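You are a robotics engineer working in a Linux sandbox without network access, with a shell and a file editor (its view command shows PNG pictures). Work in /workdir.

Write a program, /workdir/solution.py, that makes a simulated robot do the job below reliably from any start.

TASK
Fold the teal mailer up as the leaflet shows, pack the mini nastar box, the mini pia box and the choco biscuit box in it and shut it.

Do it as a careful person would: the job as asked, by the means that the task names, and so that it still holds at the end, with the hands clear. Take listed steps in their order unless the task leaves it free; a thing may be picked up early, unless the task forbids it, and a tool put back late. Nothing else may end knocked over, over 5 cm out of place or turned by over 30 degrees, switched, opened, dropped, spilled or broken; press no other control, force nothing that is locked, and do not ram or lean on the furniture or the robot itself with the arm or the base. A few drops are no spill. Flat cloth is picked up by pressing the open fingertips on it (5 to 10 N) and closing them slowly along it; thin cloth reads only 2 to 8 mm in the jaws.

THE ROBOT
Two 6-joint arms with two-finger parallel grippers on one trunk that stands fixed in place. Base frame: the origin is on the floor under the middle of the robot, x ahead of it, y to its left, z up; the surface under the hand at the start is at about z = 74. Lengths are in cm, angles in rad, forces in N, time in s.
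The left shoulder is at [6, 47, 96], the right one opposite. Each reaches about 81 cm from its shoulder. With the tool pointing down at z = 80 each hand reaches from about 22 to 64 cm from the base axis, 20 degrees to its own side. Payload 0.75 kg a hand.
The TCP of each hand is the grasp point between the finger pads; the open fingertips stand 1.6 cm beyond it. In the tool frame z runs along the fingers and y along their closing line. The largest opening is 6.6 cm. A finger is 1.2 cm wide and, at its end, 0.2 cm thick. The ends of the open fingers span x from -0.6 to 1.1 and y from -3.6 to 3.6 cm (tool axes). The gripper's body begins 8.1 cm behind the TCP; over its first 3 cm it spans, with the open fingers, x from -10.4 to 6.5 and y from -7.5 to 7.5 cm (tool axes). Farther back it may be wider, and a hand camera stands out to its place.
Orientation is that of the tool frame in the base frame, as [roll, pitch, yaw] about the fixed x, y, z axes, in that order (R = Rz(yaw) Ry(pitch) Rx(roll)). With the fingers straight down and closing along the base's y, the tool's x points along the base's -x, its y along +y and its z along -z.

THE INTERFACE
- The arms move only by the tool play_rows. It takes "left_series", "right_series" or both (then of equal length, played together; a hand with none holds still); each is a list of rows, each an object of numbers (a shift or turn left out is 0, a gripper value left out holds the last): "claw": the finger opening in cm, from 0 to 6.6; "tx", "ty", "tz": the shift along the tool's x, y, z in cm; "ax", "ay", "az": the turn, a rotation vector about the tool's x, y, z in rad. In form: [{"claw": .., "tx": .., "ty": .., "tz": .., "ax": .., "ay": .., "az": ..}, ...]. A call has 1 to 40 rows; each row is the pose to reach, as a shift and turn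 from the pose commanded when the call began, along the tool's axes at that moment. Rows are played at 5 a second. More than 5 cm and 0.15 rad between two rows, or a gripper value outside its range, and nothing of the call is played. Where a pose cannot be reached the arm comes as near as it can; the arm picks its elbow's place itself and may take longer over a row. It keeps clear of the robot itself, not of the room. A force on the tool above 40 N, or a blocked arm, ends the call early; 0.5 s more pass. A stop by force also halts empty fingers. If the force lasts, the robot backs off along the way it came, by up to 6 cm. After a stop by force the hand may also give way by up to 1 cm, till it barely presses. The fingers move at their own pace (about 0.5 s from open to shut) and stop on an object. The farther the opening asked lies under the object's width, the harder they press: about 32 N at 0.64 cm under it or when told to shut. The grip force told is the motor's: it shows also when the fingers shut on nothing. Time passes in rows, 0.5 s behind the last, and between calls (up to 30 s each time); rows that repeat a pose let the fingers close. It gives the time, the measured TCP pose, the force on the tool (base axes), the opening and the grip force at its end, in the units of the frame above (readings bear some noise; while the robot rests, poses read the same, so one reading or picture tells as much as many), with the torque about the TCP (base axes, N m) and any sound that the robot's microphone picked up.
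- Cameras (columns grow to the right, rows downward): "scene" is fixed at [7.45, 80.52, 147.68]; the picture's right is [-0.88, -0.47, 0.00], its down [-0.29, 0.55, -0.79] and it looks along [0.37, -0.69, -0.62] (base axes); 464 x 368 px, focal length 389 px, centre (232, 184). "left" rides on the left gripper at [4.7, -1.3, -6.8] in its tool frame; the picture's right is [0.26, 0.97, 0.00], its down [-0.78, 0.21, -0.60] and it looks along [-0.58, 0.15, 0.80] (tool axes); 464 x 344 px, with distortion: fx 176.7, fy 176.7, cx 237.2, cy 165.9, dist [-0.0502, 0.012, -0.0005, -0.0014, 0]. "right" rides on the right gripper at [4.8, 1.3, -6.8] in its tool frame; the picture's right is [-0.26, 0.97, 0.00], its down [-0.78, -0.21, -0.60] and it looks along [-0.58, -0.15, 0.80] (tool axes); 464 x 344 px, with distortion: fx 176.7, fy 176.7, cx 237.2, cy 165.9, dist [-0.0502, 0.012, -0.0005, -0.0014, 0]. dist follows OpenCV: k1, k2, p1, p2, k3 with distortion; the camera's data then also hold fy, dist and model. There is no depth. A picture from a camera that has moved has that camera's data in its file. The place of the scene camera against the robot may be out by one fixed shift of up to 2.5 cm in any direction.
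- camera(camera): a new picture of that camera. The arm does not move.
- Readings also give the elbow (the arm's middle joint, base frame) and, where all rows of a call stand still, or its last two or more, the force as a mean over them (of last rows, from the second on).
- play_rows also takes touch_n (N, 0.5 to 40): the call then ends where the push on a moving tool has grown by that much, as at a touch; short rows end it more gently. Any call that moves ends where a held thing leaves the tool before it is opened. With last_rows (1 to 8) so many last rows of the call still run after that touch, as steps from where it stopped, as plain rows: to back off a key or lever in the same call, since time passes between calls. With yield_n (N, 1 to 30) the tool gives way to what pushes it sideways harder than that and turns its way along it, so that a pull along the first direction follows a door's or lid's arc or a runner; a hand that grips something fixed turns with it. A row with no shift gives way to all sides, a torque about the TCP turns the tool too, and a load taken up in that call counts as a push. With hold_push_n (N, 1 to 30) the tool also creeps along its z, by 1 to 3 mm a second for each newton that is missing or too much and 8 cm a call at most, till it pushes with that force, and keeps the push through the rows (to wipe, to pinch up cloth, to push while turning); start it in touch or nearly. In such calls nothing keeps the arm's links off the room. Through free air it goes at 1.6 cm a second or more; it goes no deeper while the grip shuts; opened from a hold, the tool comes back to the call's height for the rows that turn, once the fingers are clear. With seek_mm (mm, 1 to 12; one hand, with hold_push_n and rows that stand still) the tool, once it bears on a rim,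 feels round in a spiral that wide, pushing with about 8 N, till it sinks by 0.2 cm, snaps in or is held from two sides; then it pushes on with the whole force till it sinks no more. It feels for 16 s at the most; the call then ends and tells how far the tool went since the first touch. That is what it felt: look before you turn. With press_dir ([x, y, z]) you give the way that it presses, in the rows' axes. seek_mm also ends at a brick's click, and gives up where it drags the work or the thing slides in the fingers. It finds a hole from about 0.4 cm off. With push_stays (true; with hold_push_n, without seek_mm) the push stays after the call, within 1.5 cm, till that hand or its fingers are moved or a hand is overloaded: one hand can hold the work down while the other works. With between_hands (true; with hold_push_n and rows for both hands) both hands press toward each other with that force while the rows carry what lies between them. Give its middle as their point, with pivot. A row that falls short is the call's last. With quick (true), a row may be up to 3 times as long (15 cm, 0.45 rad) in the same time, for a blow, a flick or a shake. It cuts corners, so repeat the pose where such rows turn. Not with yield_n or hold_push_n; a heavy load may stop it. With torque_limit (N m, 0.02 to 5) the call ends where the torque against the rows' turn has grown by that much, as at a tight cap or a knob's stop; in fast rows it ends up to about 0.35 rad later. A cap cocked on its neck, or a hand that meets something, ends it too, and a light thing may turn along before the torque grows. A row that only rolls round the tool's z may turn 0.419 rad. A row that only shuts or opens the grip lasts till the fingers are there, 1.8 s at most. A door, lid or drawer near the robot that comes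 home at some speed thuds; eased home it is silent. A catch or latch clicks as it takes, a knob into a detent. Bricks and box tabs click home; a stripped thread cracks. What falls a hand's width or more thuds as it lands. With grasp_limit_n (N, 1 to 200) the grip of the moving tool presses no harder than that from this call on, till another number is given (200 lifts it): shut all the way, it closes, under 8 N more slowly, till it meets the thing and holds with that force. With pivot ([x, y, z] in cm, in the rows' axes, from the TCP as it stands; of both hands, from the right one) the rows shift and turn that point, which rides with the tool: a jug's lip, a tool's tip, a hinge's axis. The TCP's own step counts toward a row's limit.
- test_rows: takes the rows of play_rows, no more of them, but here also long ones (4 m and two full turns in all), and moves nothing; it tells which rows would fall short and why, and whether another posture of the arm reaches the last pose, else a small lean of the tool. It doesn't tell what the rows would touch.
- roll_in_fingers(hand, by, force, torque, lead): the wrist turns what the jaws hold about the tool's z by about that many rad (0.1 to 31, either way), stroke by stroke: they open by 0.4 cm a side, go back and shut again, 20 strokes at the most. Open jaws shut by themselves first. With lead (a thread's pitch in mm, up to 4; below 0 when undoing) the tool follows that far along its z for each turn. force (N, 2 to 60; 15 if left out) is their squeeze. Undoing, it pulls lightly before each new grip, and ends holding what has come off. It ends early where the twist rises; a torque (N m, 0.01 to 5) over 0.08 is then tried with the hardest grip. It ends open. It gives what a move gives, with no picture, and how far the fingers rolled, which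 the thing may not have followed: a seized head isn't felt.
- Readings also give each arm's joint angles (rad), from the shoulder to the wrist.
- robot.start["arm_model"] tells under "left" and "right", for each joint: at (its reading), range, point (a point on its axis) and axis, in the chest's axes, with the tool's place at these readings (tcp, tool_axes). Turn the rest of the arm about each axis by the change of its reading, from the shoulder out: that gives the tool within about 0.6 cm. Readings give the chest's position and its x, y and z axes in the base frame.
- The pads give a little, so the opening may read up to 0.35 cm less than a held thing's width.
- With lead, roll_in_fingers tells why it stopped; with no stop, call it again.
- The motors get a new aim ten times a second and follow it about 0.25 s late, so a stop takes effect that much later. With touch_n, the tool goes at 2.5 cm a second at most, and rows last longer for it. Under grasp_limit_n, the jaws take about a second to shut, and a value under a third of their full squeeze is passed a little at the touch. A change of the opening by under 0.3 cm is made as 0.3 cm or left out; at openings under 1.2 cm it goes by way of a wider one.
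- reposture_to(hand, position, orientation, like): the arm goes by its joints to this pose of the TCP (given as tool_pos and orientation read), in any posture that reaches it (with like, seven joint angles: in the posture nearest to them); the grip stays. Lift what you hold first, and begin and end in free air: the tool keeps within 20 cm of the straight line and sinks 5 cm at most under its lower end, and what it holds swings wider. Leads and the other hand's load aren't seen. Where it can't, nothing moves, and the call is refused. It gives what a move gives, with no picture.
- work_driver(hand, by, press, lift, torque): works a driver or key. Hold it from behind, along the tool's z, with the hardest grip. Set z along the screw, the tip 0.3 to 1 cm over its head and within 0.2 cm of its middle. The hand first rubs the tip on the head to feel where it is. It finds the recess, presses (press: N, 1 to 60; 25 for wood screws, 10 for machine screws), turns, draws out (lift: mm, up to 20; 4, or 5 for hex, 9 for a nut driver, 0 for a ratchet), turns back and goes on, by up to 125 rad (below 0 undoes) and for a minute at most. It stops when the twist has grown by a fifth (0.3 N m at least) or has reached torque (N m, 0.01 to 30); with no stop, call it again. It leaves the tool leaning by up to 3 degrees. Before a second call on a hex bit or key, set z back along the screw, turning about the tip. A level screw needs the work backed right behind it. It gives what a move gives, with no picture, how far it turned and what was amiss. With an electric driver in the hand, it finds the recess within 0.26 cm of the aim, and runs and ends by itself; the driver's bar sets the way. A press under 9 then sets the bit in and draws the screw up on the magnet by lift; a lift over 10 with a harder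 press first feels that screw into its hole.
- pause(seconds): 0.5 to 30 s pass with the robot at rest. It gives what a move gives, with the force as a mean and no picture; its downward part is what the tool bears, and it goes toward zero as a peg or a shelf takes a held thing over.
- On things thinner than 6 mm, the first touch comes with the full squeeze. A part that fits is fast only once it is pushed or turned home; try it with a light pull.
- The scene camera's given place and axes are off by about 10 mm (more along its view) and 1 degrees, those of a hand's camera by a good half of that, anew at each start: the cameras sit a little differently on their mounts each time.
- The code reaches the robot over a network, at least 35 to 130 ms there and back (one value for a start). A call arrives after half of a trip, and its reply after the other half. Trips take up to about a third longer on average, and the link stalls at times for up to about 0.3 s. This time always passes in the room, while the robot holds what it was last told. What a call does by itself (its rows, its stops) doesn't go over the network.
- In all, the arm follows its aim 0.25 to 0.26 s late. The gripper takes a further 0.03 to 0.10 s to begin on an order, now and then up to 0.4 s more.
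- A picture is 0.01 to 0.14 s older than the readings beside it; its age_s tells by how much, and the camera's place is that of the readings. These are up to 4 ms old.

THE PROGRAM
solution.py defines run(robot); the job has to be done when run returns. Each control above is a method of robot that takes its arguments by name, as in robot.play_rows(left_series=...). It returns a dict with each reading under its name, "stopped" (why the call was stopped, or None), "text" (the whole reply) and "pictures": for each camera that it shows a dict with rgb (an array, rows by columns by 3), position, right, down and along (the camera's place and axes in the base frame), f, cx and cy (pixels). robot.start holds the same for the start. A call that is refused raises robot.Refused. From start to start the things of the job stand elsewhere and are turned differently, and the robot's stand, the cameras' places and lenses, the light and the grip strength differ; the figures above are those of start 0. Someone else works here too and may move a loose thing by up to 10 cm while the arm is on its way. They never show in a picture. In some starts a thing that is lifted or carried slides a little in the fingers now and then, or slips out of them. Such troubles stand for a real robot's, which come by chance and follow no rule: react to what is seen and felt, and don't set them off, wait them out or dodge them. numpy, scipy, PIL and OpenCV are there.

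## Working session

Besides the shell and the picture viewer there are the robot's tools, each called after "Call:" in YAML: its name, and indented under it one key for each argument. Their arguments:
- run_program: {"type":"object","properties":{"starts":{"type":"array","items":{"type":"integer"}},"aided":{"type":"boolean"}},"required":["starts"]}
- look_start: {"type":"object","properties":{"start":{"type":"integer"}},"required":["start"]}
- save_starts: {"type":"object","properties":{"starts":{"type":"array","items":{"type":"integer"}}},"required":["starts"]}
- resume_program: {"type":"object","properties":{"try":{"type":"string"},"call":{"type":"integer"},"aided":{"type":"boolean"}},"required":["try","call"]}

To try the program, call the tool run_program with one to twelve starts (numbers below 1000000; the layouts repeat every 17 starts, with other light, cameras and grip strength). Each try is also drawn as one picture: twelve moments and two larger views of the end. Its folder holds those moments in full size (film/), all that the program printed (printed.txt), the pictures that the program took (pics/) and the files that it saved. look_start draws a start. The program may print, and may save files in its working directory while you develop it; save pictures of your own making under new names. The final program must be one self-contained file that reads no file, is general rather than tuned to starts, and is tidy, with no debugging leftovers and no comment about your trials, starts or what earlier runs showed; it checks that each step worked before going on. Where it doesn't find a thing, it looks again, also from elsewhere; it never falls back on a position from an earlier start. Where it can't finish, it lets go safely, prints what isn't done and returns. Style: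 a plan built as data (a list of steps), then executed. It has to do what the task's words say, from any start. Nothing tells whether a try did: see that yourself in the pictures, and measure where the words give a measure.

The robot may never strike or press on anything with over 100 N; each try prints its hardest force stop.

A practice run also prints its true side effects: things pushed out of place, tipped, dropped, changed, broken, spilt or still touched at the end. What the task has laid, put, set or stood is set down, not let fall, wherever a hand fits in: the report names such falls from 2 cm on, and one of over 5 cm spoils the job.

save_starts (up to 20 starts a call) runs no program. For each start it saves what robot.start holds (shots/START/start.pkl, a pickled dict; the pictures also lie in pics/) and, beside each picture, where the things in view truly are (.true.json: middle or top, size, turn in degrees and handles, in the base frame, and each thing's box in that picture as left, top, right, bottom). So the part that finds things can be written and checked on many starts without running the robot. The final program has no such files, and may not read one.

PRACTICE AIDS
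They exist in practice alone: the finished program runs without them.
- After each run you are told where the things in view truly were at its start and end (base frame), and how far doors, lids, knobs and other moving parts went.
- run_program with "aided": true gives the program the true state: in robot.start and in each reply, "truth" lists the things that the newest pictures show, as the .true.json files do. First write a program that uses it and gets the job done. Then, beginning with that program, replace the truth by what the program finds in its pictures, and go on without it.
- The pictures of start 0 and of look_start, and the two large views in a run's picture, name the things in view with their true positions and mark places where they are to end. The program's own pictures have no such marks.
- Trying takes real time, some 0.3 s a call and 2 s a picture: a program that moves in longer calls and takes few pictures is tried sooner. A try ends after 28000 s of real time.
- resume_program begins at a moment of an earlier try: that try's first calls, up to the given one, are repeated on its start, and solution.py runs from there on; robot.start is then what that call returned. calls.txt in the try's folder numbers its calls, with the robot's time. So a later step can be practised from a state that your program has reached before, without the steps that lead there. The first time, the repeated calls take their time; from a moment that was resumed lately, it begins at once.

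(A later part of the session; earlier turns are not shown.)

Call:
run_program:
  starts: [116,117,118,119,120,121,122,123,124,125]

```text
start 116: the program ran to its end; ended at 1572 s after 754 calls; force stops 0; side effects: none; picture: runs/088_start116/film.png
truly, at the start (base frame, cm): teal mailer middle [35.8, 3.4, 74.1], turned -121.0 degrees; mini nastar box middle [49.6, 37.0, 74.8], turned -66.0 degrees; teal mailer inside top [36.1, 3.2, 74.3], turned -121.0 degrees; mini pia box middle [38.3, -29.1, 74.8], turned 3.0 degrees; choco biscuit box middle [62.2, -21.7, 74.8], turned 173.0 degrees; teal mailer front wall middle [28.5, 7.8, 74.1], turned to -0.0 degrees (shut 90.0, open 0.0); teal mailer left front ear middle [34.1, 16.8, 74.1], turned to -0.0 degrees (shut 90.0, open 0.0); teal mailer left outer wall middle [42.2, 14.1, 74.1], turned to -0.0 degrees (shut 90.0, open 0.0); teal mailer left wall top middle [44.3, 17.5, 74.1], turned to 0.0 degrees (shut 90.0, open 0.0); teal mailer left back ear middle [48.5, 8.2, 74.1], turned to 0.0 degrees (shut 90.0, open 0.0); teal mailer back wall middle [43.1, -1.0, 74.1], turned to -0.0 degrees (shut 90.0, open 0.0); teal mailer left inner wall middle [46.3, 20.9, 74.1], turned to 0.0 degrees (shut 90.0, open 0.0); teal mailer right front ear middle [23.1, -1.4, 74.1], turned to -0.0 degrees (shut 90.0, open 0.0); teal mailer right outer wall middle [29.3, -7.3, 74.1], turned to -0.0 degrees (shut 90.0, open 0.0); teal mailer right wall top middle [27.3, -10.7, 74.1], turned to 0.0 degrees (shut 90.0, open 0.0); teal mailer right inner wall middle [25.3, -14.1, 74.1], turned to 0.0 degrees (shut 90.0, open 0.0)
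truly, at the end (base frame, cm): teal mailer middle [37.3, -1.1, 74.1], turned -86.0 degrees; teal mailer right wall top middle [37.9, -9.6, 81.4], turned to 93.7 degrees (shut 90.0, open 0.0); teal mailer left wall top middle [36.7, 7.4, 81.4], turned to 94.1 degrees (shut 90.0, open 0.0); teal mailer right outer wall middle [37.9, -9.9, 77.8], turned to 89.6 degrees (shut 90.0, open 0.0); teal mailer left outer wall middle [36.7, 7.7, 77.8], turned to 89.6 degrees (shut 90.0, open 0.0); teal mailer right inner wall middle [37.9, -9.2, 77.8], turned to 85.8 degrees (shut 90.0, open 0.0); teal mailer left inner wall middle [36.8, 7.0, 77.8], turned to 85.3 degrees (shut 90.0, open 0.0); teal mailer right lid wing middle [38.1, -8.5, 78.6], turned to 96.5 degrees (shut 90.0, open 0.0); teal mailer left lid wing middle [37.1, 6.3, 78.6], turned to 95.7 degrees (shut 90.0, open 0.0); teal mailer lid middle [37.3, -1.1, 81.2], turned to 91.4 degrees (shut 90.0, open 0.0); teal mailer tuck flap middle [32.7, -1.4, 77.7], turned to 88.2 degrees (shut 90.0, open 0.0); teal mailer front wall middle [32.4, -1.4, 77.8], turned to 89.3 degrees (shut 90.0, open 0.0); teal mailer back wall middle [42.1, -0.8, 77.8], turned to 91.0 degrees (shut 90.0, open 0.0)
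truly, parts that move: teal mailer front wall turns from 90 (shut) to 0 (open) degrees: -0 at the start, -0 to 151.4 on the way, 89.3 at the end; teal mailer left front ear turns from 90 (shut) to 0 (open) degrees: -0 at the start, -39 to 160.9 on the way, 89.4 at the end; teal mailer left outer wall turns from 90 (shut) to 0 (open) degrees: -0 at the start, -0.1 to 90.4 on the way, 89.6 at the end; teal mailer left wall top turns from 90 (shut) to 0 (open) degrees: 0 at the start, 0 to 99.2 on the way, 94.1 at the end; teal mailer left back ear turns from 90 (shut) to 0 (open) degrees: 0 at the start, -73 to 159.5 on the way, 89.4 at the end; teal mailer back wall turns from 90 (shut) to 0 (open) degrees: -0 at the start, -0 to 99 on the way, 91 at the end; teal mailer left inner wall turns from 90 (shut) to 0 (open) degrees: 0 at the start, 0 to 110.5 on the way, 85.3 at the end; teal mailer right front ear turns from 90 (shut) to 0 (open) degrees: -0 at the start, -39 to 160.2 on the way, 89.4 at the end
In the move pack, the mini pia box has been moved.
The mailer is folded, packed and shut.

start 117: the program ran to its end; ended at 1509 s after 691 calls; force stops 0; side effects: none; picture: runs/088_start117/film.png
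truly, at the start (base frame, cm): teal mailer middle [31.6, 2.1, 74.1], turned -100.0 degrees; mini nastar box middle [40.4, 35.1, 74.8], turned -99.0 degrees; teal mailer inside top [32.0, 2.0, 74.3], turned -100.0 degrees; mini pia box middle [44.7, -36.5, 74.8], turned -2.0 degrees; choco biscuit box middle [40.9, -23.2, 74.8], turned 68.0 degrees; teal mailer left outer wall middle [33.9, 14.4, 74.1], turned to -0.0 degrees (shut 90.0, open 0.0); teal mailer left back ear middle [41.8, 11.1, 74.1], turned to 0.0 degrees (shut 90.0, open 0.0); teal mailer left wall top middle [34.6, 18.3, 74.1], turned to 0.0 degrees (shut 90.0, open 0.0); teal mailer right back ear middle [38.0, -9.9, 74.1], turned to 0.0 degrees (shut 90.0, open 0.0); teal mailer right inner wall middle [28.0, -18.0, 74.1], turned to 0.0 degrees (shut 90.0, open 0.0); teal mailer left inner wall middle [35.2, 22.1, 74.1], turned to 0.0 degrees (shut 90.0, open 0.0); teal mailer right wall top middle [28.7, -14.2, 74.1], turned to 0.0 degrees (shut 90.0, open 0.0); teal mailer right lid wing middle [46.4, -11.1, 74.1], turned to 0.0 degrees (shut 90.0, open 0.0); teal mailer right outer wall middle [29.4, -10.2, 74.1], turned to -0.0 degrees (shut 90.0, open 0.0); teal mailer left lid wing middle [50.0, 9.3, 74.1], turned to 0.0 degrees (shut 90.0, open 0.0); teal mailer left front ear middle [25.3, 14.0, 74.1], turned to -0.0 degrees (shut 90.0, open 0.0)
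truly, at the end (base frame, cm): teal mailer middle [39.1, -1.0, 74.1], turned -83.0 degrees; teal mailer right wall top middle [40.1, -9.5, 81.4], turned to 93.5 degrees (shut 90.0, open 0.0); teal mailer left wall top middle [38.1, 7.4, 81.4], turned to 94.5 degrees (shut 90.0, open 0.0); teal mailer left outer wall middle [38.1, 7.8, 77.8], turned to 89.7 degrees (shut 90.0, open 0.0); teal mailer right outer wall middle [40.2, -9.8, 77.8], turned to 89.6 degrees (shut 90.0, open 0.0); teal mailer right inner wall middle [40.1, -9.1, 77.8], turned to 85.9 degrees (shut 90.0, open 0.0); teal mailer left inner wall middle [38.1, 7.1, 77.8], turned to 84.9 degrees (shut 90.0, open 0.0); teal mailer right lid wing middle [40.3, -8.4, 78.6], turned to 94.1 degrees (shut 90.0, open 0.0); teal mailer left lid wing middle [38.5, 6.5, 78.6], turned to 94.2 degrees (shut 90.0, open 0.0); teal mailer lid middle [39.1, -1.0, 81.2], turned to 91.5 degrees (shut 90.0, open 0.0); teal mailer tuck flap middle [34.5, -1.6, 77.7], turned to 88.2 degrees (shut 90.0, open 0.0); teal mailer front wall middle [34.2, -1.6, 77.8], turned to 89.3 degrees (shut 90.0, open 0.0)
truly, parts that move: teal mailer left outer wall turns from 90 (shut) to 0 (open) degrees: -0 at the start, -0.1 to 90.5 on the way, 89.7 at the end; teal mailer left back ear turns from 90 (shut) to 0 (open) degrees: 0 at the start, -72.6 to 162.1 on the way, 90 at the end; teal mailer left wall top turns from 90 (shut) to 0 (open) degrees: 0 at the start, 0 to 99 on the way, 94.5 at the end; teal mailer right back ear turns from 90 (shut) to 0 (open) degrees: 0 at the start, -72.6 to 160.8 on the way, 89.4 at the end; teal mailer right inner wall turns from 90 (shut) to 0 (open) degrees: 0 at the start, 0 to 111.9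 on the way, 85.9 at the end; teal mailer left inner wall turns from 90 (shut) to 0 (open) degrees: 0 at the start, 0 to 110.8 on the way, 84.9 at the end; teal mailer right wall top turns from 90 (shut) to 0 (open) degrees: 0 at the start, -0.1 to 99.2 on the way, 93.5 at the end; teal mailer right lid wing turns from 90 (shut) to 0 (open) degrees: 0 at the start, -23.5 to 162 on the way, 94.1 at the end
The mailer is folded, packed and shut.

start 118: the program ran to its end; ended at 1607 s after 753 calls; force stops 0; side effects: none; picture: runs/088_start118/film.png
truly, at the start (base frame, cm): teal mailer middle [35.6, 1.4, 74.1], turned -67.0 degrees; mini nastar box middle [38.8, 32.4, 74.8], turned 78.0 degrees; teal mailer inside top [36.0, 1.5, 74.3], turned -67.0 degrees; mini pia box middle [39.6, -28.8, 74.8], turned 117.0 degrees; choco biscuit box middle [60.6, -21.9, 74.8], turned -82.0 degrees; teal mailer left outer wall middle [30.7, 12.9, 74.1], turned to -0.0 degrees (shut 90.0, open 0.0); teal mailer left wall top middle [29.1, 16.5, 74.1], turned to 0.0 degrees (shut 90.0, open 0.0); teal mailer left inner wall middle [27.6, 20.1, 74.1], turned to 0.0 degrees (shut 90.0, open 0.0); teal mailer left back ear middle [39.1, 14.5, 74.1], turned to 0.0 degrees (shut 90.0, open 0.0); teal mailer right front ear middle [32.1, -11.7, 74.1], turned to -0.0 degrees (shut 90.0, open 0.0); teal mailer left front ear middle [23.7, 7.9, 74.1], turned to -0.0 degrees (shut 90.0, open 0.0); teal mailer front wall middle [27.8, -2.0, 74.1], turned to -0.0 degrees (shut 90.0, open 0.0); teal mailer left lid wing middle [47.0, 17.5, 74.1], turned to 0.0 degrees (shut 90.0, open 0.0); teal mailer back wall middle [43.5, 4.8, 74.1], turned to -0.0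 degrees (shut 90.0, open 0.0); teal mailer right outer wall middle [40.5, -10.1, 74.1], turned to -0.0 degrees (shut 90.0, open 0.0); teal mailer right wall top middle [42.1, -13.8, 74.1], turned to 0.0 degrees (shut 90.0, open 0.0)
truly, at the end (base frame, cm): teal mailer middle [37.1, -2.0, 74.1], turned -85.0 degrees; mini pia box middle [37.0, -2.2, 76.7], turned 96.0 degrees; teal mailer left wall top middle [36.3, 6.5, 81.4], turned to 94.2 degrees (shut 90.0, open 0.0); teal mailer right wall top middle [37.8, -10.5, 81.4], turned to 93.1 degrees (shut 90.0, open 0.0); teal mailer left outer wall middle [36.3, 6.8, 77.8], turned to 89.7 degrees (shut 90.0, open 0.0); teal mailer right outer wall middle [37.9, -10.8, 77.8], turned to 89.6 degrees (shut 90.0, open 0.0); teal mailer left inner wall middle [36.3, 6.1, 77.8], turned to 85.3 degrees (shut 90.0, open 0.0); teal mailer left lid wing middle [36.7, 5.5, 78.6], turned to 94.7 degrees (shut 90.0, open 0.0); teal mailer right lid wing middle [38.0, -9.6, 78.6], turned to 91.3 degrees (shut 90.0, open 0.0); teal mailer right inner wall middle [37.8, -10.1, 77.9], turned to 86.3 degrees (shut 90.0, open 0.0); teal mailer lid middle [37.1, -2.0, 81.3], turned to 91.2 degrees (shut 90.0, open 0.0); teal mailer tuck flap middle [32.4, -2.4, 77.8], turned to 88.4 degrees (shut 90.0, open 0.0); teal mailer front wall middle [32.1, -2.5, 77.8], turned to 89.3 degrees (shut 90.0, open 0.0); leaflet middle [71.6, 42.2, 87.3], turned -93.0 degrees
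truly, parts that move: teal mailer left outer wall turns from 90 (shut) to 0 (open) degrees: -0 at the start, -0.1 to 90.4 on the way, 89.7 at the end; teal mailer left wall top turns from 90 (shut) to 0 (open) degrees: 0 at the start, -0.2 to 98 on the way, 94.2 at the end; teal mailer left inner wall turns from 90 (shut) to 0 (open) degrees: 0 at the start, 0 to 110.9 on the way, 85.3 at the end; teal mailer left back ear turns from 90 (shut) to 0 (open) degrees: 0 at the start, -72.2 to 157.8 on the way, 89.7 at the end; teal mailer right front ear turns from 90 (shut) to 0 (open) degrees: -0 at the start, -35.3 to 158.3 on the way, 89.4 at the end; teal mailer left front ear turns from 90 (shut) to 0 (open) degrees: -0 at the start, -35.3 to 158.9 on the way, 89.8 at the end; teal mailer front wall turns from 90 (shut) to 0 (open) degrees: -0 at the start, -0 to 150.4 on the way, 89.3 at the end; teal mailer left lid wing turns from 90 (shut) to 0 (open) degrees: 0 at the start, 0 to 162.5 on the way, 94.7 at the end
In the move clear_away, the load has slipped.
The mailer is folded, packed and shut.

start 119: the program ran to its end; ended at 1490 s after 692 calls; force stops 0; side effects: none; picture: runs/088_start119/film.png
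truly, at the start (base frame, cm): teal mailer middle [29.2, -5.7, 74.1], turned -84.0 degrees; mini nastar box middle [46.1, 26.9, 74.8], turned -18.0 degrees; teal mailer inside top [29.6, -5.6, 74.3], turned -84.0 degrees; mini pia box middle [57.4, -21.1, 74.8], turned -151.0 degrees; choco biscuit box middle [48.9, -38.7, 74.8], turned 165.0 degrees; teal mailer left back ear middle [36.5, 5.8, 74.1], turned to 0.0 degrees (shut 90.0, open 0.0); teal mailer left outer wall middle [28.0, 6.8, 74.1], turned to -0.0 degrees (shut 90.0, open 0.0); teal mailer left wall top middle [27.6, 10.7, 74.1], turned to 0.0 degrees (shut 90.0, open 0.0); teal mailer left lid wing middle [44.9, 6.3, 74.1], turned to 0.0 degrees (shut 90.0, open 0.0); teal mailer back wall middle [37.7, -4.8, 74.1], turned to -0.0 degrees (shut 90.0, open 0.0); teal mailer left inner wall middle [27.2, 14.6, 74.1], turned to 0.0 degrees (shut 90.0, open 0.0); teal mailer lid middle [46.1, -4.0, 74.1], turned to -0.0 degrees (shut 90.0, open 0.0); teal mailer left front ear middle [19.8, 4.1, 74.1], turned to -0.0 degrees (shut 90.0, open 0.0); teal mailer right inner wall middle [31.2, -25.9, 74.1], turned to 0.0 degrees (shut 90.0, open 0.0); teal mailer front wall middle [20.7, -6.5, 74.1], turned to -0.0 degrees (shut 90.0, open 0.0); teal mailer right wall top middle [30.8, -22.1, 74.1], turned to 0.0 degrees (shut 90.0, open 0.0)
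truly, at the end (base frame, cm): teal mailer middle [37.2, -2.8, 74.1], turned -87.0 degrees; mini pia box middle [37.4, -3.0, 76.7], turned 93.0 degrees; teal mailer left wall top middle [36.9, 5.7, 81.4], turned to 94.2 degrees (shut 90.0, open 0.0); teal mailer right wall top middle [37.6, -11.3, 81.5], turned to 87.4 degrees (shut 90.0, open 0.0); teal mailer left outer wall middle [36.8, 6.0, 77.8], turned to 89.7 degrees (shut 90.0, open 0.0); teal mailer right outer wall middle [37.6, -11.7, 77.8], turned to 89.6 degrees (shut 90.0, open 0.0); teal mailer left inner wall middle [36.9, 5.3, 77.8], turned to 85.2 degrees (shut 90.0, open 0.0); teal mailer left lid wing middle [37.2, 4.7, 78.6], turned to 94.4 degrees (shut 90.0, open 0.0); teal mailer right inner wall middle [37.6, -11.0, 77.9], turned to 92.1 degrees (shut 90.0, open 0.0); teal mailer lid middle [37.3, -2.8, 81.2], turned to 91.4 degrees (shut 90.0, open 0.0); teal mailer tuck flap middle [32.6, -3.0, 77.7], turned to 88.2 degrees (shut 90.0, open 0.0); teal mailer front wall middle [32.3, -3.1, 77.8], turned to 89.3 degrees (shut 90.0, open 0.0); leaflet middle [72.3, 35.6, 87.3], turned -96.0 degrees
truly, parts that move: teal mailer left back ear turns from 90 (shut) to 0 (open) degrees: 0 at the start, -72.6 to 160.5 on the way, 89.9 at the end; teal mailer left outer wall turns from 90 (shut) to 0 (open) degrees: -0 at the start, -0.1 to 90.5 on the way, 89.7 at the end; teal mailer left wall top turns from 90 (shut) to 0 (open) degrees: 0 at the start, 0 to 98.6 on the way, 94.2 at the end; teal mailer left lid wing turns from 90 (shut) to 0 (open) degrees: 0 at the start, 0 to 164.2 on the way, 94.4 at the end; teal mailer back wall turns from 90 (shut) to 0 (open) degrees: -0 at the start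, -0 to 96.9 on the way, 91 at the end; teal mailer left inner wall turns from 90 (shut) to 0 (open) degrees: 0 at the start, 0 to 110.7 on the way, 85.2 at the end; teal mailer lid turns from 90 (shut) to 0 (open) degrees: -0 at the start, -71.9 to 91.5 on the way, 91.4 at the end; teal mailer left front ear turns from 90 (shut) to 0 (open) degrees: -0 at the start, -33.9 to 162.4 on the way, 89.9 at the end
The mailer is folded, packed and shut.

start 120: the program ran to its end; ended at 1540 s after 718 calls; force stops 0; side effects: none; picture: runs/088_start120/film.png
truly, at the start (base frame, cm): teal mailer middle [29.9, -17.9, 74.1], turned -94.0 degrees; mini nastar box middle [39.7, 12.9, 74.8], turned -166.0 degrees; teal mailer inside top [30.3, -18.0, 74.3], turned -94.0 degrees; mini pia box middle [40.9, -44.5, 74.8], turned -91.0 degrees; choco biscuit box middle [63.4, -33.5, 74.8], turned -118.0 degrees; teal mailer left wall top middle [31.0, -1.5, 74.1], turned to 0.0 degrees (shut 90.0, open 0.0); teal mailer left inner wall middle [31.3, 2.4, 74.1], turned to 0.0 degrees (shut 90.0, open 0.0); teal mailer left outer wall middle [30.7, -5.5, 74.1], turned to -0.0 degrees (shut 90.0, open 0.0); teal mailer left front ear middle [22.2, -6.7, 74.1], turned to -0.0 degrees (shut 90.0, open 0.0); teal mailer left back ear middle [39.0, -7.9, 74.1], turned to 0.0 degrees (shut 90.0, open 0.0); teal mailer right inner wall middle [28.4, -38.3, 74.1], turned to 0.0 degrees (shut 90.0, open 0.0); teal mailer right wall top middle [28.7, -34.4, 74.1], turned to 0.0 degrees (shut 90.0, open 0.0); teal mailer right outer wall middle [29.0, -30.4, 74.1], turned to -0.0 degrees (shut 90.0, open 0.0); teal mailer front wall middle [21.4, -17.3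, 74.1], turned to -0.0 degrees (shut 90.0, open 0.0); teal mailer right back ear middle [37.5, -29.2, 74.1], turned to 0.0 degrees (shut 90.0, open 0.0); teal mailer left lid wing middle [47.4, -8.8, 74.1], turned to 0.0 degrees (shut 90.0, open 0.0)
truly, at the end (base frame, cm): teal mailer middle [37.3, -3.0, 74.1], turned -88.0 degrees; mini nastar box middle [37.4, -2.7, 75.1], turned -88.0 degrees; mini pia box middle [37.4, -2.7, 76.7], turned -88.0 degrees; teal mailer right wall top middle [37.5, -11.5, 81.4], turned to 93.5 degrees (shut 90.0, open 0.0); teal mailer left wall top middle [37.1, 5.5, 81.4], turned to 94.2 degrees (shut 90.0, open 0.0); teal mailer right outer wall middle [37.5, -11.8, 77.8], turned to 89.6 degrees (shut 90.0, open 0.0); teal mailer left outer wall middle [37.1, 5.9, 77.8], turned to 89.7 degrees (shut 90.0, open 0.0); teal mailer right lid wing middle [37.8, -10.4, 78.6], turned to 95.1 degrees (shut 90.0, open 0.0); teal mailer left inner wall middle [37.1, 5.1, 77.8], turned to 85.2 degrees (shut 90.0, open 0.0); teal mailer left lid wing middle [37.4, 4.5, 78.6], turned to 94.2 degrees (shut 90.0, open 0.0); teal mailer lid middle [37.3, -3.0, 81.3], turned to 91.3 degrees (shut 90.0, open 0.0); teal mailer tuck flap middle [32.7, -3.1, 77.8], turned to 88.3 degrees (shut 90.0, open 0.0); teal mailer front wall middle [32.4, -3.1, 77.8], turned to 89.3 degrees (shut 90.0, open 0.0); teal mailer back wall middle [42.1, -2.9, 77.8], turned to 91.0 degrees (shut 90.0, open 0.0); leaflet middle [74.3, 18.6, 87.3], turned -97.0 degrees
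truly, parts that move: teal mailer left wall top turns from 90 (shut) to 0 (open) degrees: 0 at the start, 0 to 98.9 on the way, 94.2 at the end; teal mailer left inner wall turns from 90 (shut) to 0 (open) degrees: 0 at the start, 0 to 110.9 on the way, 85.2 at the end; teal mailer left outer wall turns from 90 (shut) to 0 (open) degrees: -0 at the start, -0.1 to 90.5 on the way, 89.7 at the end; teal mailer left front ear turns from 90 (shut) to 0 (open) degrees: -0 at the start, -41 to 158.3 on the way, 89.9 at the end; teal mailer left back ear turns from 90 (shut) to 0 (open) degrees: 0 at the start, -70.1 to 161.9 on the way, 90 at the end; teal mailer right inner wall turns from 90 (shut) to 0 (open) degrees: 0 at the start, 0 to 109.4 on the way, 85.9 at the end; teal mailer right wall top turns from 90 (shut) to 0 (open) degrees: 0 at the start, -0.1 to 98.5 on the way, 93.5 at the end; teal mailer right outer wall turns from 90 (shut) to 0 (open) degrees: -0 at the start, -0 to 90.4 on the way, 89.6 at the end
The mailer is folded, packed and shut.

start 121: the program ran to its end; ended at 1621 s after 753 calls; force stops 0; side effects: none; picture: runs/088_start121/film.png
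truly, at the start (base frame, cm): teal mailer middle [26.5, 6.2, 74.1], turned -79.0 degrees; mini nastar box middle [35.0, 37.6, 74.8], turned 95.0 degrees; teal mailer inside top [26.9, 6.3, 74.3], turned -79.0 degrees; mini pia box middle [22.6, -26.2, 74.8], turned 85.0 degrees; choco biscuit box middle [38.1, -22.9, 74.8], turned -75.0 degrees; teal mailer right wall top middle [29.6, -10.0, 74.1], turned to 0.0 degrees (shut 90.0, open 0.0); teal mailer right inner wall middle [30.3, -13.8, 74.1], turned to 0.0 degrees (shut 90.0, open 0.0); teal mailer right outer wall middle [28.8, -6.1, 74.1], turned to -0.0 degrees (shut 90.0, open 0.0); teal mailer left back ear middle [32.7, 18.3, 74.1], turned to 0.0 degrees (shut 90.0, open 0.0); teal mailer right front ear middle [20.2, -5.8, 74.1], turned to -0.0 degrees (shut 90.0, open 0.0); teal mailer left outer wall middle [24.1, 18.5, 74.1], turned to -0.0 degrees (shut 90.0, open 0.0); teal mailer left wall top middle [23.3, 22.4, 74.1], turned to 0.0 degrees (shut 90.0, open 0.0); teal mailer left lid wing middle [41.0, 19.6, 74.1], turned to 0.0 degrees (shut 90.0, open 0.0); teal mailer right back ear middle [36.7, -2.7, 74.1], turned to 0.0 degrees (shut 90.0, open 0.0); teal mailer back wall middle [34.9, 7.8, 74.1], turned to -0.0 degrees (shut 90.0, open 0.0); teal mailer left inner wall middle [22.6, 26.2, 74.1], turned to 0.0 degrees (shut 90.0, open 0.0)
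truly, at the end (base frame, cm): teal mailer middle [35.6, -3.6, 74.1], turned -86.0 degrees; teal mailer right wall top middle [36.1, -12.1, 81.4], turned to 93.7 degrees (shut 90.0, open 0.0); teal mailer left wall top middle [35.0, 4.9, 81.4], turned to 94.2 degrees (shut 90.0, open 0.0); teal mailer right outer wall middle [36.1, -12.5, 77.8], turned to 89.6 degrees (shut 90.0, open 0.0); teal mailer left outer wall middle [35.0, 5.2, 77.8], turned to 89.7 degrees (shut 90.0, open 0.0); teal mailer right inner wall middle [36.1, -11.8, 77.8], turned to 85.8 degrees (shut 90.0, open 0.0); teal mailer right lid wing middle [36.3, -11.1, 78.6], turned to 94.7 degrees (shut 90.0, open 0.0); teal mailer left inner wall middle [35.0, 4.5, 77.8], turned to 85.2 degrees (shut 90.0, open 0.0); teal mailer left lid wing middle [35.3, 3.8, 78.6], turned to 95.7 degrees (shut 90.0, open 0.0); teal mailer lid middle [35.6, -3.6, 81.2], turned to 91.4 degrees (shut 90.0, open 0.0); teal mailer tuck flap middle [30.9, -3.9, 77.7], turned to 88.2 degrees (shut 90.0, open 0.0); teal mailer front wall middle [30.6, -4.0, 77.8], turned to 89.3 degrees (shut 90.0, open 0.0); leaflet middle [58.1, 42.2, 87.3], turned -92.0 degrees
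truly, parts that move: teal mailer right wall top turns from 90 (shut) to 0 (open) degrees: 0 at the start, -0.1 to 98.9 on the way, 93.7 at the end; teal mailer right inner wall turns from 90 (shut) to 0 (open) degrees: 0 at the start, 0 to 110.5 on the way, 85.8 at the end; teal mailer right outer wall turns from 90 (shut) to 0 (open) degrees: -0 at the start, -0 to 90.4 on the way, 89.6 at the end; teal mailer left back ear turns from 90 (shut) to 0 (open) degrees: 0 at the start, -75.4 to 163.4 on the way, 89.9 at the end; teal mailer right front ear turns from 90 (shut) to 0 (open) degrees: -0 at the start, -28.9 to 159.8 on the way, 89.4 at the end; teal mailer left outer wall turns from 90 (shut) to 0 (open) degrees: -0 at the start, -0.1 to 90.4 on the way, 89.7 at the end; teal mailer left wall top turns from 90 (shut) to 0 (open) degrees: 0 at the start, -0.5 to 98.4 on the way, 94.2 at the end; teal mailer left lid wing turns from 90 (shut) to 0 (open) degrees: 0 at the start, 0 to 164.1 on the way, 95.7 at the end
The mailer is folded, packed and shut.

start 122: the program ran to its end; ended at 1491 s after 703 calls; force stops 0; side effects: none; picture: runs/088_start122/film.png
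truly, at the start (base frame, cm): teal mailer middle [32.1, -5.2, 74.1], turned -88.0 degrees; mini nastar box middle [43.9, 25.4, 74.8], turned 151.0 degrees; teal mailer inside top [32.4, -5.2, 74.3], turned -88.0 degrees; mini pia box middle [30.7, -37.6, 74.8], turned -93.0 degrees; choco biscuit box middle [44.2, -24.3, 74.8], turned -71.0 degrees; teal mailer left outer wall middle [31.5, 7.3, 74.1], turned to -0.0 degrees (shut 90.0, open 0.0); teal mailer left back ear middle [40.0, 5.8, 74.1], turned to 0.0 degrees (shut 90.0, open 0.0); teal mailer left wall top middle [31.3, 11.3, 74.1], turned to 0.0 degrees (shut 90.0, open 0.0); teal mailer left inner wall middle [31.2, 15.1, 74.1], turned to 0.0 degrees (shut 90.0, open 0.0); teal mailer left front ear middle [23.2, 5.1, 74.1], turned to -0.0 degrees (shut 90.0, open 0.0); teal mailer right inner wall middle [32.9, -25.6, 74.1], turned to 0.0 degrees (shut 90.0, open 0.0); teal mailer back wall middle [40.6, -4.8, 74.1], turned to -0.0 degrees (shut 90.0, open 0.0); teal mailer right wall top middle [32.8, -21.7, 74.1], turned to 0.0 degrees (shut 90.0, open 0.0); teal mailer left lid wing middle [48.4, 5.9, 74.1], turned to 0.0 degrees (shut 90.0, open 0.0); teal mailer front wall middle [23.5, -5.6, 74.1], turned to -0.0 degrees (shut 90.0, open 0.0); teal mailer right outer wall middle [32.6, -17.7, 74.1], turned to -0.0 degrees (shut 90.0, open 0.0)
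truly, at the end (base frame, cm): teal mailer middle [37.9, -2.5, 74.1], turned -85.0 degrees; mini pia box middle [38.0, -2.6, 76.7], turned -86.0 degrees; teal mailer left wall top middle [37.2, 6.0, 81.4], turned to 94.3 degrees (shut 90.0, open 0.0); teal mailer right wall top middle [38.6, -11.0, 81.4], turned to 93.2 degrees (shut 90.0, open 0.0); teal mailer left outer wall middle [37.1, 6.3, 77.8], turned to 89.7 degrees (shut 90.0, open 0.0); teal mailer right outer wall middle [38.7, -11.3, 77.8], turned to 89.6 degrees (shut 90.0, open 0.0); teal mailer left inner wall middle [37.2, 5.6, 77.8], turned to 85.1 degrees (shut 90.0, open 0.0); teal mailer right inner wall middle [38.6, -10.6, 77.9], turned to 86.2 degrees (shut 90.0, open 0.0); teal mailer left lid wing middle [37.5, 4.9, 78.6], turned to 95.9 degrees (shut 90.0, open 0.0); teal mailer right lid wing middle [38.8, -9.9, 78.6], turned to 96.9 degrees (shut 90.0, open 0.0); teal mailer lid middle [37.9, -2.5, 81.3], turned to 91.3 degrees (shut 90.0, open 0.0); teal mailer tuck flap middle [33.3, -2.9, 77.8], turned to 88.3 degrees (shut 90.0, open 0.0); teal mailer front wall middle [33.0, -2.9, 77.8], turned to 89.3 degrees (shut 90.0, open 0.0); teal mailer back wall middle [42.7, -2.1, 77.8], turned to 91.0 degrees (shut 90.0, open 0.0); leaflet middle [71.0, 40.2, 87.3], turned -91.0 degrees
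truly, parts that move: teal mailer left outer wall turns from 90 (shut) to 0 (open) degrees: -0 at the start, -0 to 90.5 on the way, 89.7 at the end; teal mailer left back ear turns from 90 (shut) to 0 (open) degrees: 0 at the start, -75.5 to 161 on the way, 90 at the end; teal mailer left wall top turns from 90 (shut) to 0 (open) degrees: 0 at the start, 0 to 98.3 on the way, 94.3 at the end; teal mailer left inner wall turns from 90 (shut) to 0 (open) degrees: 0 at the start, 0 to 110.7 on the way, 85.1 at the end; teal mailer left front ear turns from 90 (shut) to 0 (open) degrees: -0 at the start, -30.6 to 159.7 on the way, 89.7 at the end; teal mailer right inner wall turns from 90 (shut) to 0 (open) degrees: 0 at the start, -0.1 to 111.9 on the way, 86.2 at the end; teal mailer back wall turns from 90 (shut) to 0 (open) degrees: -0 at the start, -0 to 97.1 on the way, 91 at the end; teal mailer right wall top turns from 90 (shut) to 0 (open) degrees: 0 at the start, -0.1 to 98.6 on the way, 93.2 at the end
In the move clear_away, the load has slipped.
The mailer is folded, packed and shut.

start 123: the program ran to its end; ended at 1628 s after 774 calls; force stops 0; side effects: none; picture: runs/088_start123/film.png
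truly, at the start (base frame, cm): teal mailer middle [32.7, 2.6, 74.1], turned -127.0 degrees; mini nastar box middle [36.5, 30.0, 74.8], turned -133.0 degrees; teal mailer inside top [33.0, 2.3, 74.3], turned -127.0 degrees; mini pia box middle [31.4, -29.4, 74.8], turned 34.0 degrees; choco biscuit box middle [49.3, -26.2, 74.8], turned 18.0 degrees; teal mailer right lid wing middle [39.7, -15.9, 74.1], turned to 0.0 degrees (shut 90.0, open 0.0); teal mailer right back ear middle [32.9, -11.0, 74.1], turned to 0.0 degrees (shut 90.0, open 0.0); teal mailer lid middle [46.1, -7.7, 74.1], turned to -0.0 degrees (shut 90.0, open 0.0); teal mailer back wall middle [39.5, -2.6, 74.1], turned to -0.0 degrees (shut 90.0, open 0.0); teal mailer tuck flap middle [52.5, -12.6, 74.1], turned to -0.0 degrees (shut 90.0, open 0.0); teal mailer right outer wall middle [25.1, -7.3, 74.1], turned to -0.0 degrees (shut 90.0, open 0.0); teal mailer right wall top middle [22.7, -10.5, 74.1], turned to 0.0 degrees (shut 90.0, open 0.0); teal mailer right inner wall middle [20.3, -13.6, 74.1], turned to 0.0 degrees (shut 90.0, open 0.0); teal mailer front wall middle [25.9, 7.8, 74.1], turned to -0.0 degrees (shut 90.0, open 0.0); teal mailer left lid wing middle [52.3, 0.6, 74.1], turned to 0.0 degrees (shut 90.0, open 0.0); teal mailer left front ear middle [32.5, 16.1, 74.1], turned to -0.0 degrees (shut 90.0, open 0.0)
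truly, at the end (base frame, cm): teal mailer middle [38.3, -2.1, 74.1], turned -90.0 degrees; mini nastar box middle [38.3, -1.6, 75.1], turned -89.0 degrees; teal mailer right wall top middle [38.3, -10.6, 81.4], turned to 93.6 degrees (shut 90.0, open 0.0); teal mailer left wall top middle [38.3, 6.4, 81.4], turned to 94.1 degrees (shut 90.0, open 0.0); teal mailer right outer wall middle [38.3, -11.0, 77.8], turned to 89.6 degrees (shut 90.0, open 0.0); teal mailer left outer wall middle [38.3, 6.7, 77.8], turned to 89.7 degrees (shut 90.0, open 0.0); teal mailer right lid wing middle [38.5, -9.6, 78.6], turned to 94.8 degrees (shut 90.0, open 0.0); teal mailer left inner wall middle [38.3, 6.0, 77.8], turned to 85.3 degrees (shut 90.0, open 0.0); teal mailer left lid wing middle [38.5, 5.3, 78.6], turned to 95.9 degrees (shut 90.0, open 0.0); teal mailer lid middle [38.3, -2.1, 81.2], turned to 91.4 degrees (shut 90.0, open 0.0); teal mailer tuck flap middle [33.6, -2.1, 77.7], turned to 88.3 degrees (shut 90.0, open 0.0); teal mailer front wall middle [33.3, -2.1, 77.8], turned to 89.3 degrees (shut 90.0, open 0.0); leaflet middle [70.9, 20.9, 87.3], turned -79.0 degrees
truly, parts that move: teal mailer right lid wing turns from 90 (shut) to 0 (open) degrees: 0 at the start, -21.7 to 162.3 on the way, 94.8 at the end; teal mailer right back ear turns from 90 (shut) to 0 (open) degrees: 0 at the start, -72.6 to 160.5 on the way, 89.4 at the end; teal mailer lid turns from 90 (shut) to 0 (open) degrees: -0 at the start, -70 to 91.5 on the way, 91.4 at the end; teal mailer back wall turns from 90 (shut) to 0 (open) degrees: -0 at the start, -0 to 98.8 on the way, 91 at the end; teal mailer tuck flap turns from 90 (shut) to 0 (open) degrees: -0 at the start, -0.8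 to 136.5 on the way, 88.3 at the end; teal mailer right outer wall turns from 90 (shut) to 0 (open) degrees: -0 at the start, -0 to 90.5 on the way, 89.6 at the end; teal mailer right wall top turns from 90 (shut) to 0 (open) degrees: 0 at the start, -0.1 to 98.6 on the way, 93.6 at the end; teal mailer right inner wall turns from 90 (shut) to 0 (open) degrees: 0 at the start, 0 to 110.9 on the way, 85.9 at the end
In the move clear_away, the choco biscuit box has been moved.
The mailer is folded, packed and shut.

start 124: the program ran to its end; ended at 1512 s after 732 calls; force stops 0; side effects: none; picture: runs/088_start124/film.png
truly, at the start (base frame, cm): teal mailer middle [34.9, 5.8, 74.1], turned -82.0 degrees; mini nastar box middle [22.4, 25.3, 74.8], turned 104.0 degrees; teal mailer inside top [35.2, 5.9, 74.3], turned -82.0 degrees; mini pia box middle [34.4, -26.7, 74.8], turned 109.0 degrees; choco biscuit box middle [61.8, -10.9, 74.8], turned -160.0 degrees; teal mailer left outer wall middle [33.1, 18.2, 74.1], turned to -0.0 degrees (shut 90.0, open 0.0); teal mailer right wall top middle [37.2, -10.5, 74.1], turned to 0.0 degrees (shut 90.0, open 0.0); teal mailer left front ear middle [25.0, 15.1, 74.1], turned to -0.0 degrees (shut 90.0, open 0.0); teal mailer right outer wall middle [36.6, -6.6, 74.1], turned to -0.0 degrees (shut 90.0, open 0.0); teal mailer right inner wall middle [37.8, -14.4, 74.1], turned to 0.0 degrees (shut 90.0, open 0.0); teal mailer right front ear middle [28.1, -5.9, 74.1], turned to -0.0 degrees (shut 90.0, open 0.0); teal mailer left wall top middle [32.5, 22.1, 74.1], turned to 0.0 degrees (shut 90.0, open 0.0); teal mailer left back ear middle [41.6, 17.5, 74.1], turned to 0.0 degrees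 (shut 90.0, open 0.0); teal mailer front wall middle [26.4, 4.6, 74.1], turned to -0.0 degrees (shut 90.0, open 0.0); teal mailer left inner wall middle [32.0, 26.0, 74.1], turned to 0.0 degrees (shut 90.0, open 0.0); teal mailer back wall middle [43.3, 7.0, 74.1], turned to -0.0 degrees (shut 90.0, open 0.0)
truly, at the end (base frame, cm): teal mailer middle [37.5, -1.3, 74.1], turned -90.0 degrees; teal mailer left wall top middle [37.5, 7.2, 81.4], turned to 94.2 degrees (shut 90.0, open 0.0); teal mailer right wall top middle [37.5, -9.8, 81.4], turned to 93.8 degrees (shut 90.0, open 0.0); teal mailer left outer wall middle [37.5, 7.6, 77.8], turned to 89.7 degrees (shut 90.0, open 0.0); teal mailer right outer wall middle [37.5, -10.1, 77.8], turned to 89.6 degrees (shut 90.0, open 0.0); teal mailer left inner wall middle [37.5, 6.9, 77.8], turned to 85.2 degrees (shut 90.0, open 0.0); teal mailer left lid wing middle [37.7, 6.2, 78.6], turned to 95.5 degrees (shut 90.0, open 0.0); teal mailer right inner wall middle [37.5, -9.4, 77.8], turned to 85.6 degrees (shut 90.0, open 0.0); teal mailer right lid wing middle [37.7, -8.8, 78.6], turned to 93.3 degrees (shut 90.0, open 0.0); teal mailer lid middle [37.5, -1.3, 81.2], turned to 91.4 degrees (shut 90.0, open 0.0); teal mailer tuck flap middle [32.8, -1.3, 77.7], turned to 88.3 degrees (shut 90.0, open 0.0); teal mailer front wall middle [32.5, -1.3, 77.8], turned to 89.3 degrees (shut 90.0, open 0.0); leaflet middle [65.6, 43.9, 87.3], turned -92.0 degrees
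truly, parts that move: teal mailer left outer wall turns from 90 (shut) to 0 (open) degrees: -0 at the start, -0.1 to 90.5 on the way, 89.7 at the end; teal mailer right wall top turns from 90 (shut) to 0 (open) degrees: 0 at the start, 0 to 98.8 on the way, 93.8 at the end; teal mailer left front ear turns from 90 (shut) to 0 (open) degrees: -0 at the start, -36.1 to 160.2 on the way, 89.6 at the end; teal mailer right outer wall turns from 90 (shut) to 0 (open) degrees: -0 at the start, -0 to 90.4 on the way, 89.6 at the end; teal mailer right inner wall turns from 90 (shut) to 0 (open) degrees: 0 at the start, 0 to 110.4 on the way, 85.6 at the end; teal mailer right front ear turns from 90 (shut) to 0 (open) degrees: -0 at the start, -36.1 to 160.8 on the way, 89.4 at the end; teal mailer left wall top turns from 90 (shut) to 0 (open) degrees: 0 at the start, 0 to 98.8 on the way, 94.2 at the end; teal mailer left back ear turns from 90 (shut) to 0 (open) degrees: 0 at the start, -73.1 to 163.3 on the way, 89.4 at the end
The mailer is folded, packed and shut.

start 125: the program ran to its end; ended at 1572 s after 728 calls; force stops 0; side effects: none; picture: runs/088_start125/film.png
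truly, at the start (base frame, cm): teal mailer middle [25.8, 6.9, 74.1], turned -75.0 degrees; mini nastar box middle [35.3, 44.5, 74.8], turned 25.0 degrees; teal mailer inside top [26.2, 7.0, 74.3], turned -75.0 degrees; mini pia box middle [29.1, -31.8, 74.8], turned -100.0 degrees; choco biscuit box middle [44.5, -21.4, 74.8], turned 137.0 degrees; teal mailer right wall top middle [30.0, -9.1, 74.1], turned to 0.0 degrees (shut 90.0, open 0.0); teal mailer right inner wall middle [31.0, -12.8, 74.1], turned to 0.0 degrees (shut 90.0, open 0.0); teal mailer right outer wall middle [29.0, -5.2, 74.1], turned to -0.0 degrees (shut 90.0, open 0.0); teal mailer right back ear middle [36.6, -1.3, 74.1], turned to 0.0 degrees (shut 90.0, open 0.0); teal mailer left back ear middle [31.2, 19.3, 74.1], turned to 0.0 degrees (shut 90.0, open 0.0); teal mailer back wall middle [34.1, 9.0, 74.1], turned to -0.0 degrees (shut 90.0, open 0.0); teal mailer right lid wing middle [44.7, 1.1, 74.1], turned to 0.0 degrees (shut 90.0, open 0.0); teal mailer right front ear middle [20.4, -5.6, 74.1], turned to -0.0 degrees (shut 90.0, open 0.0); teal mailer left lid wing middle [39.4, 21.2, 74.1], turned to 0.0 degrees (shut 90.0, open 0.0); teal mailer left outer wall middle [22.6, 19.0, 74.1], turned to -0.0 degrees (shut 90.0, open 0.0); teal mailer lid middle [42.2, 11.2, 74.1], turned to -0.0 degrees (shut 90.0, open 0.0)
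truly, at the end (base frame, cm): mini pia box middle [38.4, -2.9, 76.7], turned -91.0 degrees; teal mailer left wall top middle [38.4, 6.3, 81.4], turned to 94.2 degrees (shut 90.0, open 0.0); teal mailer right wall top middle [38.4, -10.7, 81.4], turned to 93.8 degrees (shut 90.0, open 0.0); teal mailer left outer wall middle [38.4, 6.6, 77.8], turned to 89.7 degrees (shut 90.0, open 0.0); teal mailer right outer wall middle [38.4, -11.1, 77.8], turned to 89.6 degrees (shut 90.0, open 0.0); teal mailer left inner wall middle [38.4, 5.9, 77.8], turned to 85.3 degrees (shut 90.0, open 0.0); teal mailer left lid wing middle [38.7, 5.2, 78.6], turned to 95.9 degrees (shut 90.0, open 0.0); teal mailer right inner wall middle [38.4, -10.4, 77.8], turned to 85.7 degrees (shut 90.0, open 0.0); teal mailer right lid wing middle [38.7, -9.7, 78.6], turned to 95.2 degrees (shut 90.0, open 0.0); teal mailer lid middle [38.4, -2.2, 81.2], turned to 91.5 degrees (shut 90.0, open 0.0); teal mailer tuck flap middle [33.8, -2.2, 77.7], turned to 88.2 degrees (shut 90.0, open 0.0); teal mailer front wall middle [33.5, -2.2, 77.8], turned to 89.3 degrees (shut 90.0, open 0.0); leaflet middle [65.3, 39.6, 87.3], turned -81.0 degrees
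truly, parts that move: teal mailer right wall top turns from 90 (shut) to 0 (open) degrees: 0 at the start, -0.1 to 99.3 on the way, 93.8 at the end; teal mailer right inner wall turns from 90 (shut) to 0 (open) degrees: 0 at the start, 0 to 110.7 on the way, 85.7 at the end; teal mailer right outer wall turns from 90 (shut) to 0 (open) degrees: -0 at the start, -0 to 90.4 on the way, 89.6 at the end; teal mailer right back ear turns from 90 (shut) to 0 (open) degrees: 0 at the start, -73 to 161 on the way, 89.4 at the end; teal mailer left back ear turns from 90 (shut) to 0 (open) degrees: 0 at the start, -73 to 161 on the way, 89.4 at the end; teal mailer back wall turns from 90 (shut) to 0 (open) degrees: -0 at the start, -0 to 97.2 on the way, 91 at the end; teal mailer right lid wing turns from 90 (shut) to 0 (open) degrees: 0 at the start, -23.4 to 163.9 on the way, 95.2 at the end; teal mailer right front ear turns from 90 (shut) to 0 (open) degrees: -0 at the start, -35.1 to 158.7 on the way, 89.4 at the end
The mailer is folded, packed and shut.
```

```bash
cd /workdir && cp solution.py bak/solution_088.py && ls runs/088_start116 runs/088_start116/film && ls runs/088_start116/pics | tail -40 && cat dev/mont.py && cat dev/ret.sh
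```

```text
runs/088_start116:
calls.txt
film
film.png
pics
printed.txt
solution.py

runs/088_start116/film:
00_0s.png
01_56s.png
02_97s.png
03_162s.png
04_260s.png
05_374s.png
06_579s.png
07_762s.png
08_944s.png
09_1170s.png
10_1318s.png
11_1572s.png
608_right.json
608_right.png
614_right.json
614_right.png
668_right.json
668_right.png
670_right.json
670_right.png
672_right.json
672_right.png
675_right.json
675_right.png
722_right.json
722_right.png
724_right.json
724_right.png
729_right.json
729_right.png
739_right.json
739_right.png
749_right.json
749_right.png
754_left.json
754_left.png
759_left.json
759_left.png
768_left.json
768_left.png
774_right.json
774_right.png
778_right.json
778_right.png
786_right.json
786_right.png
799_right.json
799_right.png
803_left.json
803_left.png
813_right.json
813_right.png
import sys
from PIL import Image
out=sys.argv[1]; cols=int(sys.argv[2]); sc=float(sys.argv[3]); fs=sys.argv[4:]
ims=[Image.open(f).convert('RGB') for f in fs]
ims=[i.resize((int(i.width*sc),int(i.height*sc)),Image.LANCZOS) for i in ims]
w=max(i.width for i in ims);h=max(i.height for i in ims)
W=Image.new('RGB',(w*cols,h*((len(ims)+cols-1)//cols)))
for k,i in enumerate(ims): W.paste(i,((k%cols)*w,(k//cols)*h))
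W.save(out)
#!/bin/bash
# ret.sh run : retries and troubles
for d in /workdir/runs/${1}_start*; do echo "#${d##*start}" $(grep -E '^- .* [1-7]$' $d/log.txt | grep -v -E "^- .*\} [0-9.]+ *$" | awk '{k=substr($2,1,1)"."$3($3=="pry"||$3=="crease_tab"||$3=="pack"?"-"$4"-"$5:""); sub(/-\(.*/,"",k); c[k]++} END{for(k in c) printf "%s:%d ",k,c[k]}') "nofit:$(grep -c 'no fit' $d/log.txt)" "drags:$(grep -c '^   drag' $d/log.txt)"; grep -E 'RECOVER|REFUSED|STOP|out of reach' $d/log.txt | grep -v -E '^[0-9]+ [lr] \[-?[78]\.[0-9] -0.4|stopped in row.*\]$' | sed 's/  */ /g' | cut -c1-210 | awk '!s[$0]++' | head -${2:-3}; done
```

View /workdir/runs/088_start118/film.png

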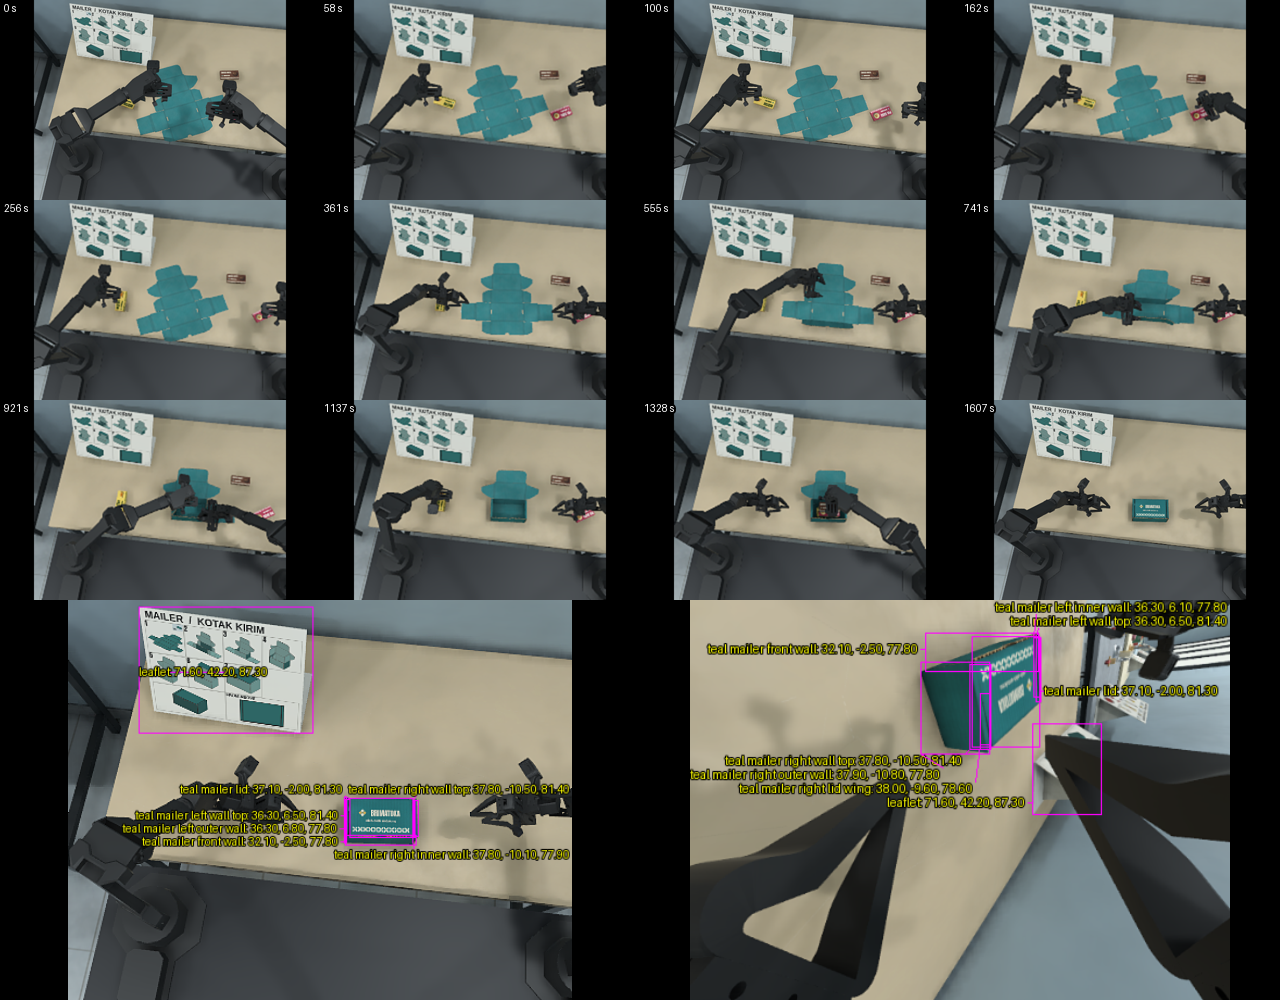

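```bash
cd /workdir && python3 dev/mont.py m.png 4 0.7 $(for s in $(seq 116 125); do ls runs/088_start$s/film/11_*; done) && for s in $(seq 116 125); do echo "#$s $(cat runs/088_start$s/printed.txt | tr '\n' ' ')"; done; head -5 runs/088_start118/calls.txt; grep -il thud runs/088_start*/calls.txt
```

```text
#116 In the move pack, the mini pia box has been moved. The mailer is folded, packed and shut. 
#117 The mailer is folded, packed and shut. 
#118 In the move clear_away, the load has slipped. The mailer is folded, packed and shut. 
#119 The mailer is folded, packed and shut. 
#120 The mailer is folded, packed and shut. 
#121 The mailer is folded, packed and shut. 
#122 In the move clear_away, the load has slipped. The mailer is folded, packed and shut. 
#123 In the move clear_away, the choco biscuit box has been moved. The mailer is folded, packed and shut. 
#124 The mailer is folded, packed and shut. 
#125 The mailer is folded, packed and shut. 
1 0.1 s camera
2 0.3 s camera
3 0.4 s camera
4 2.5 s play_rows
5 4.8 s play_rows
```

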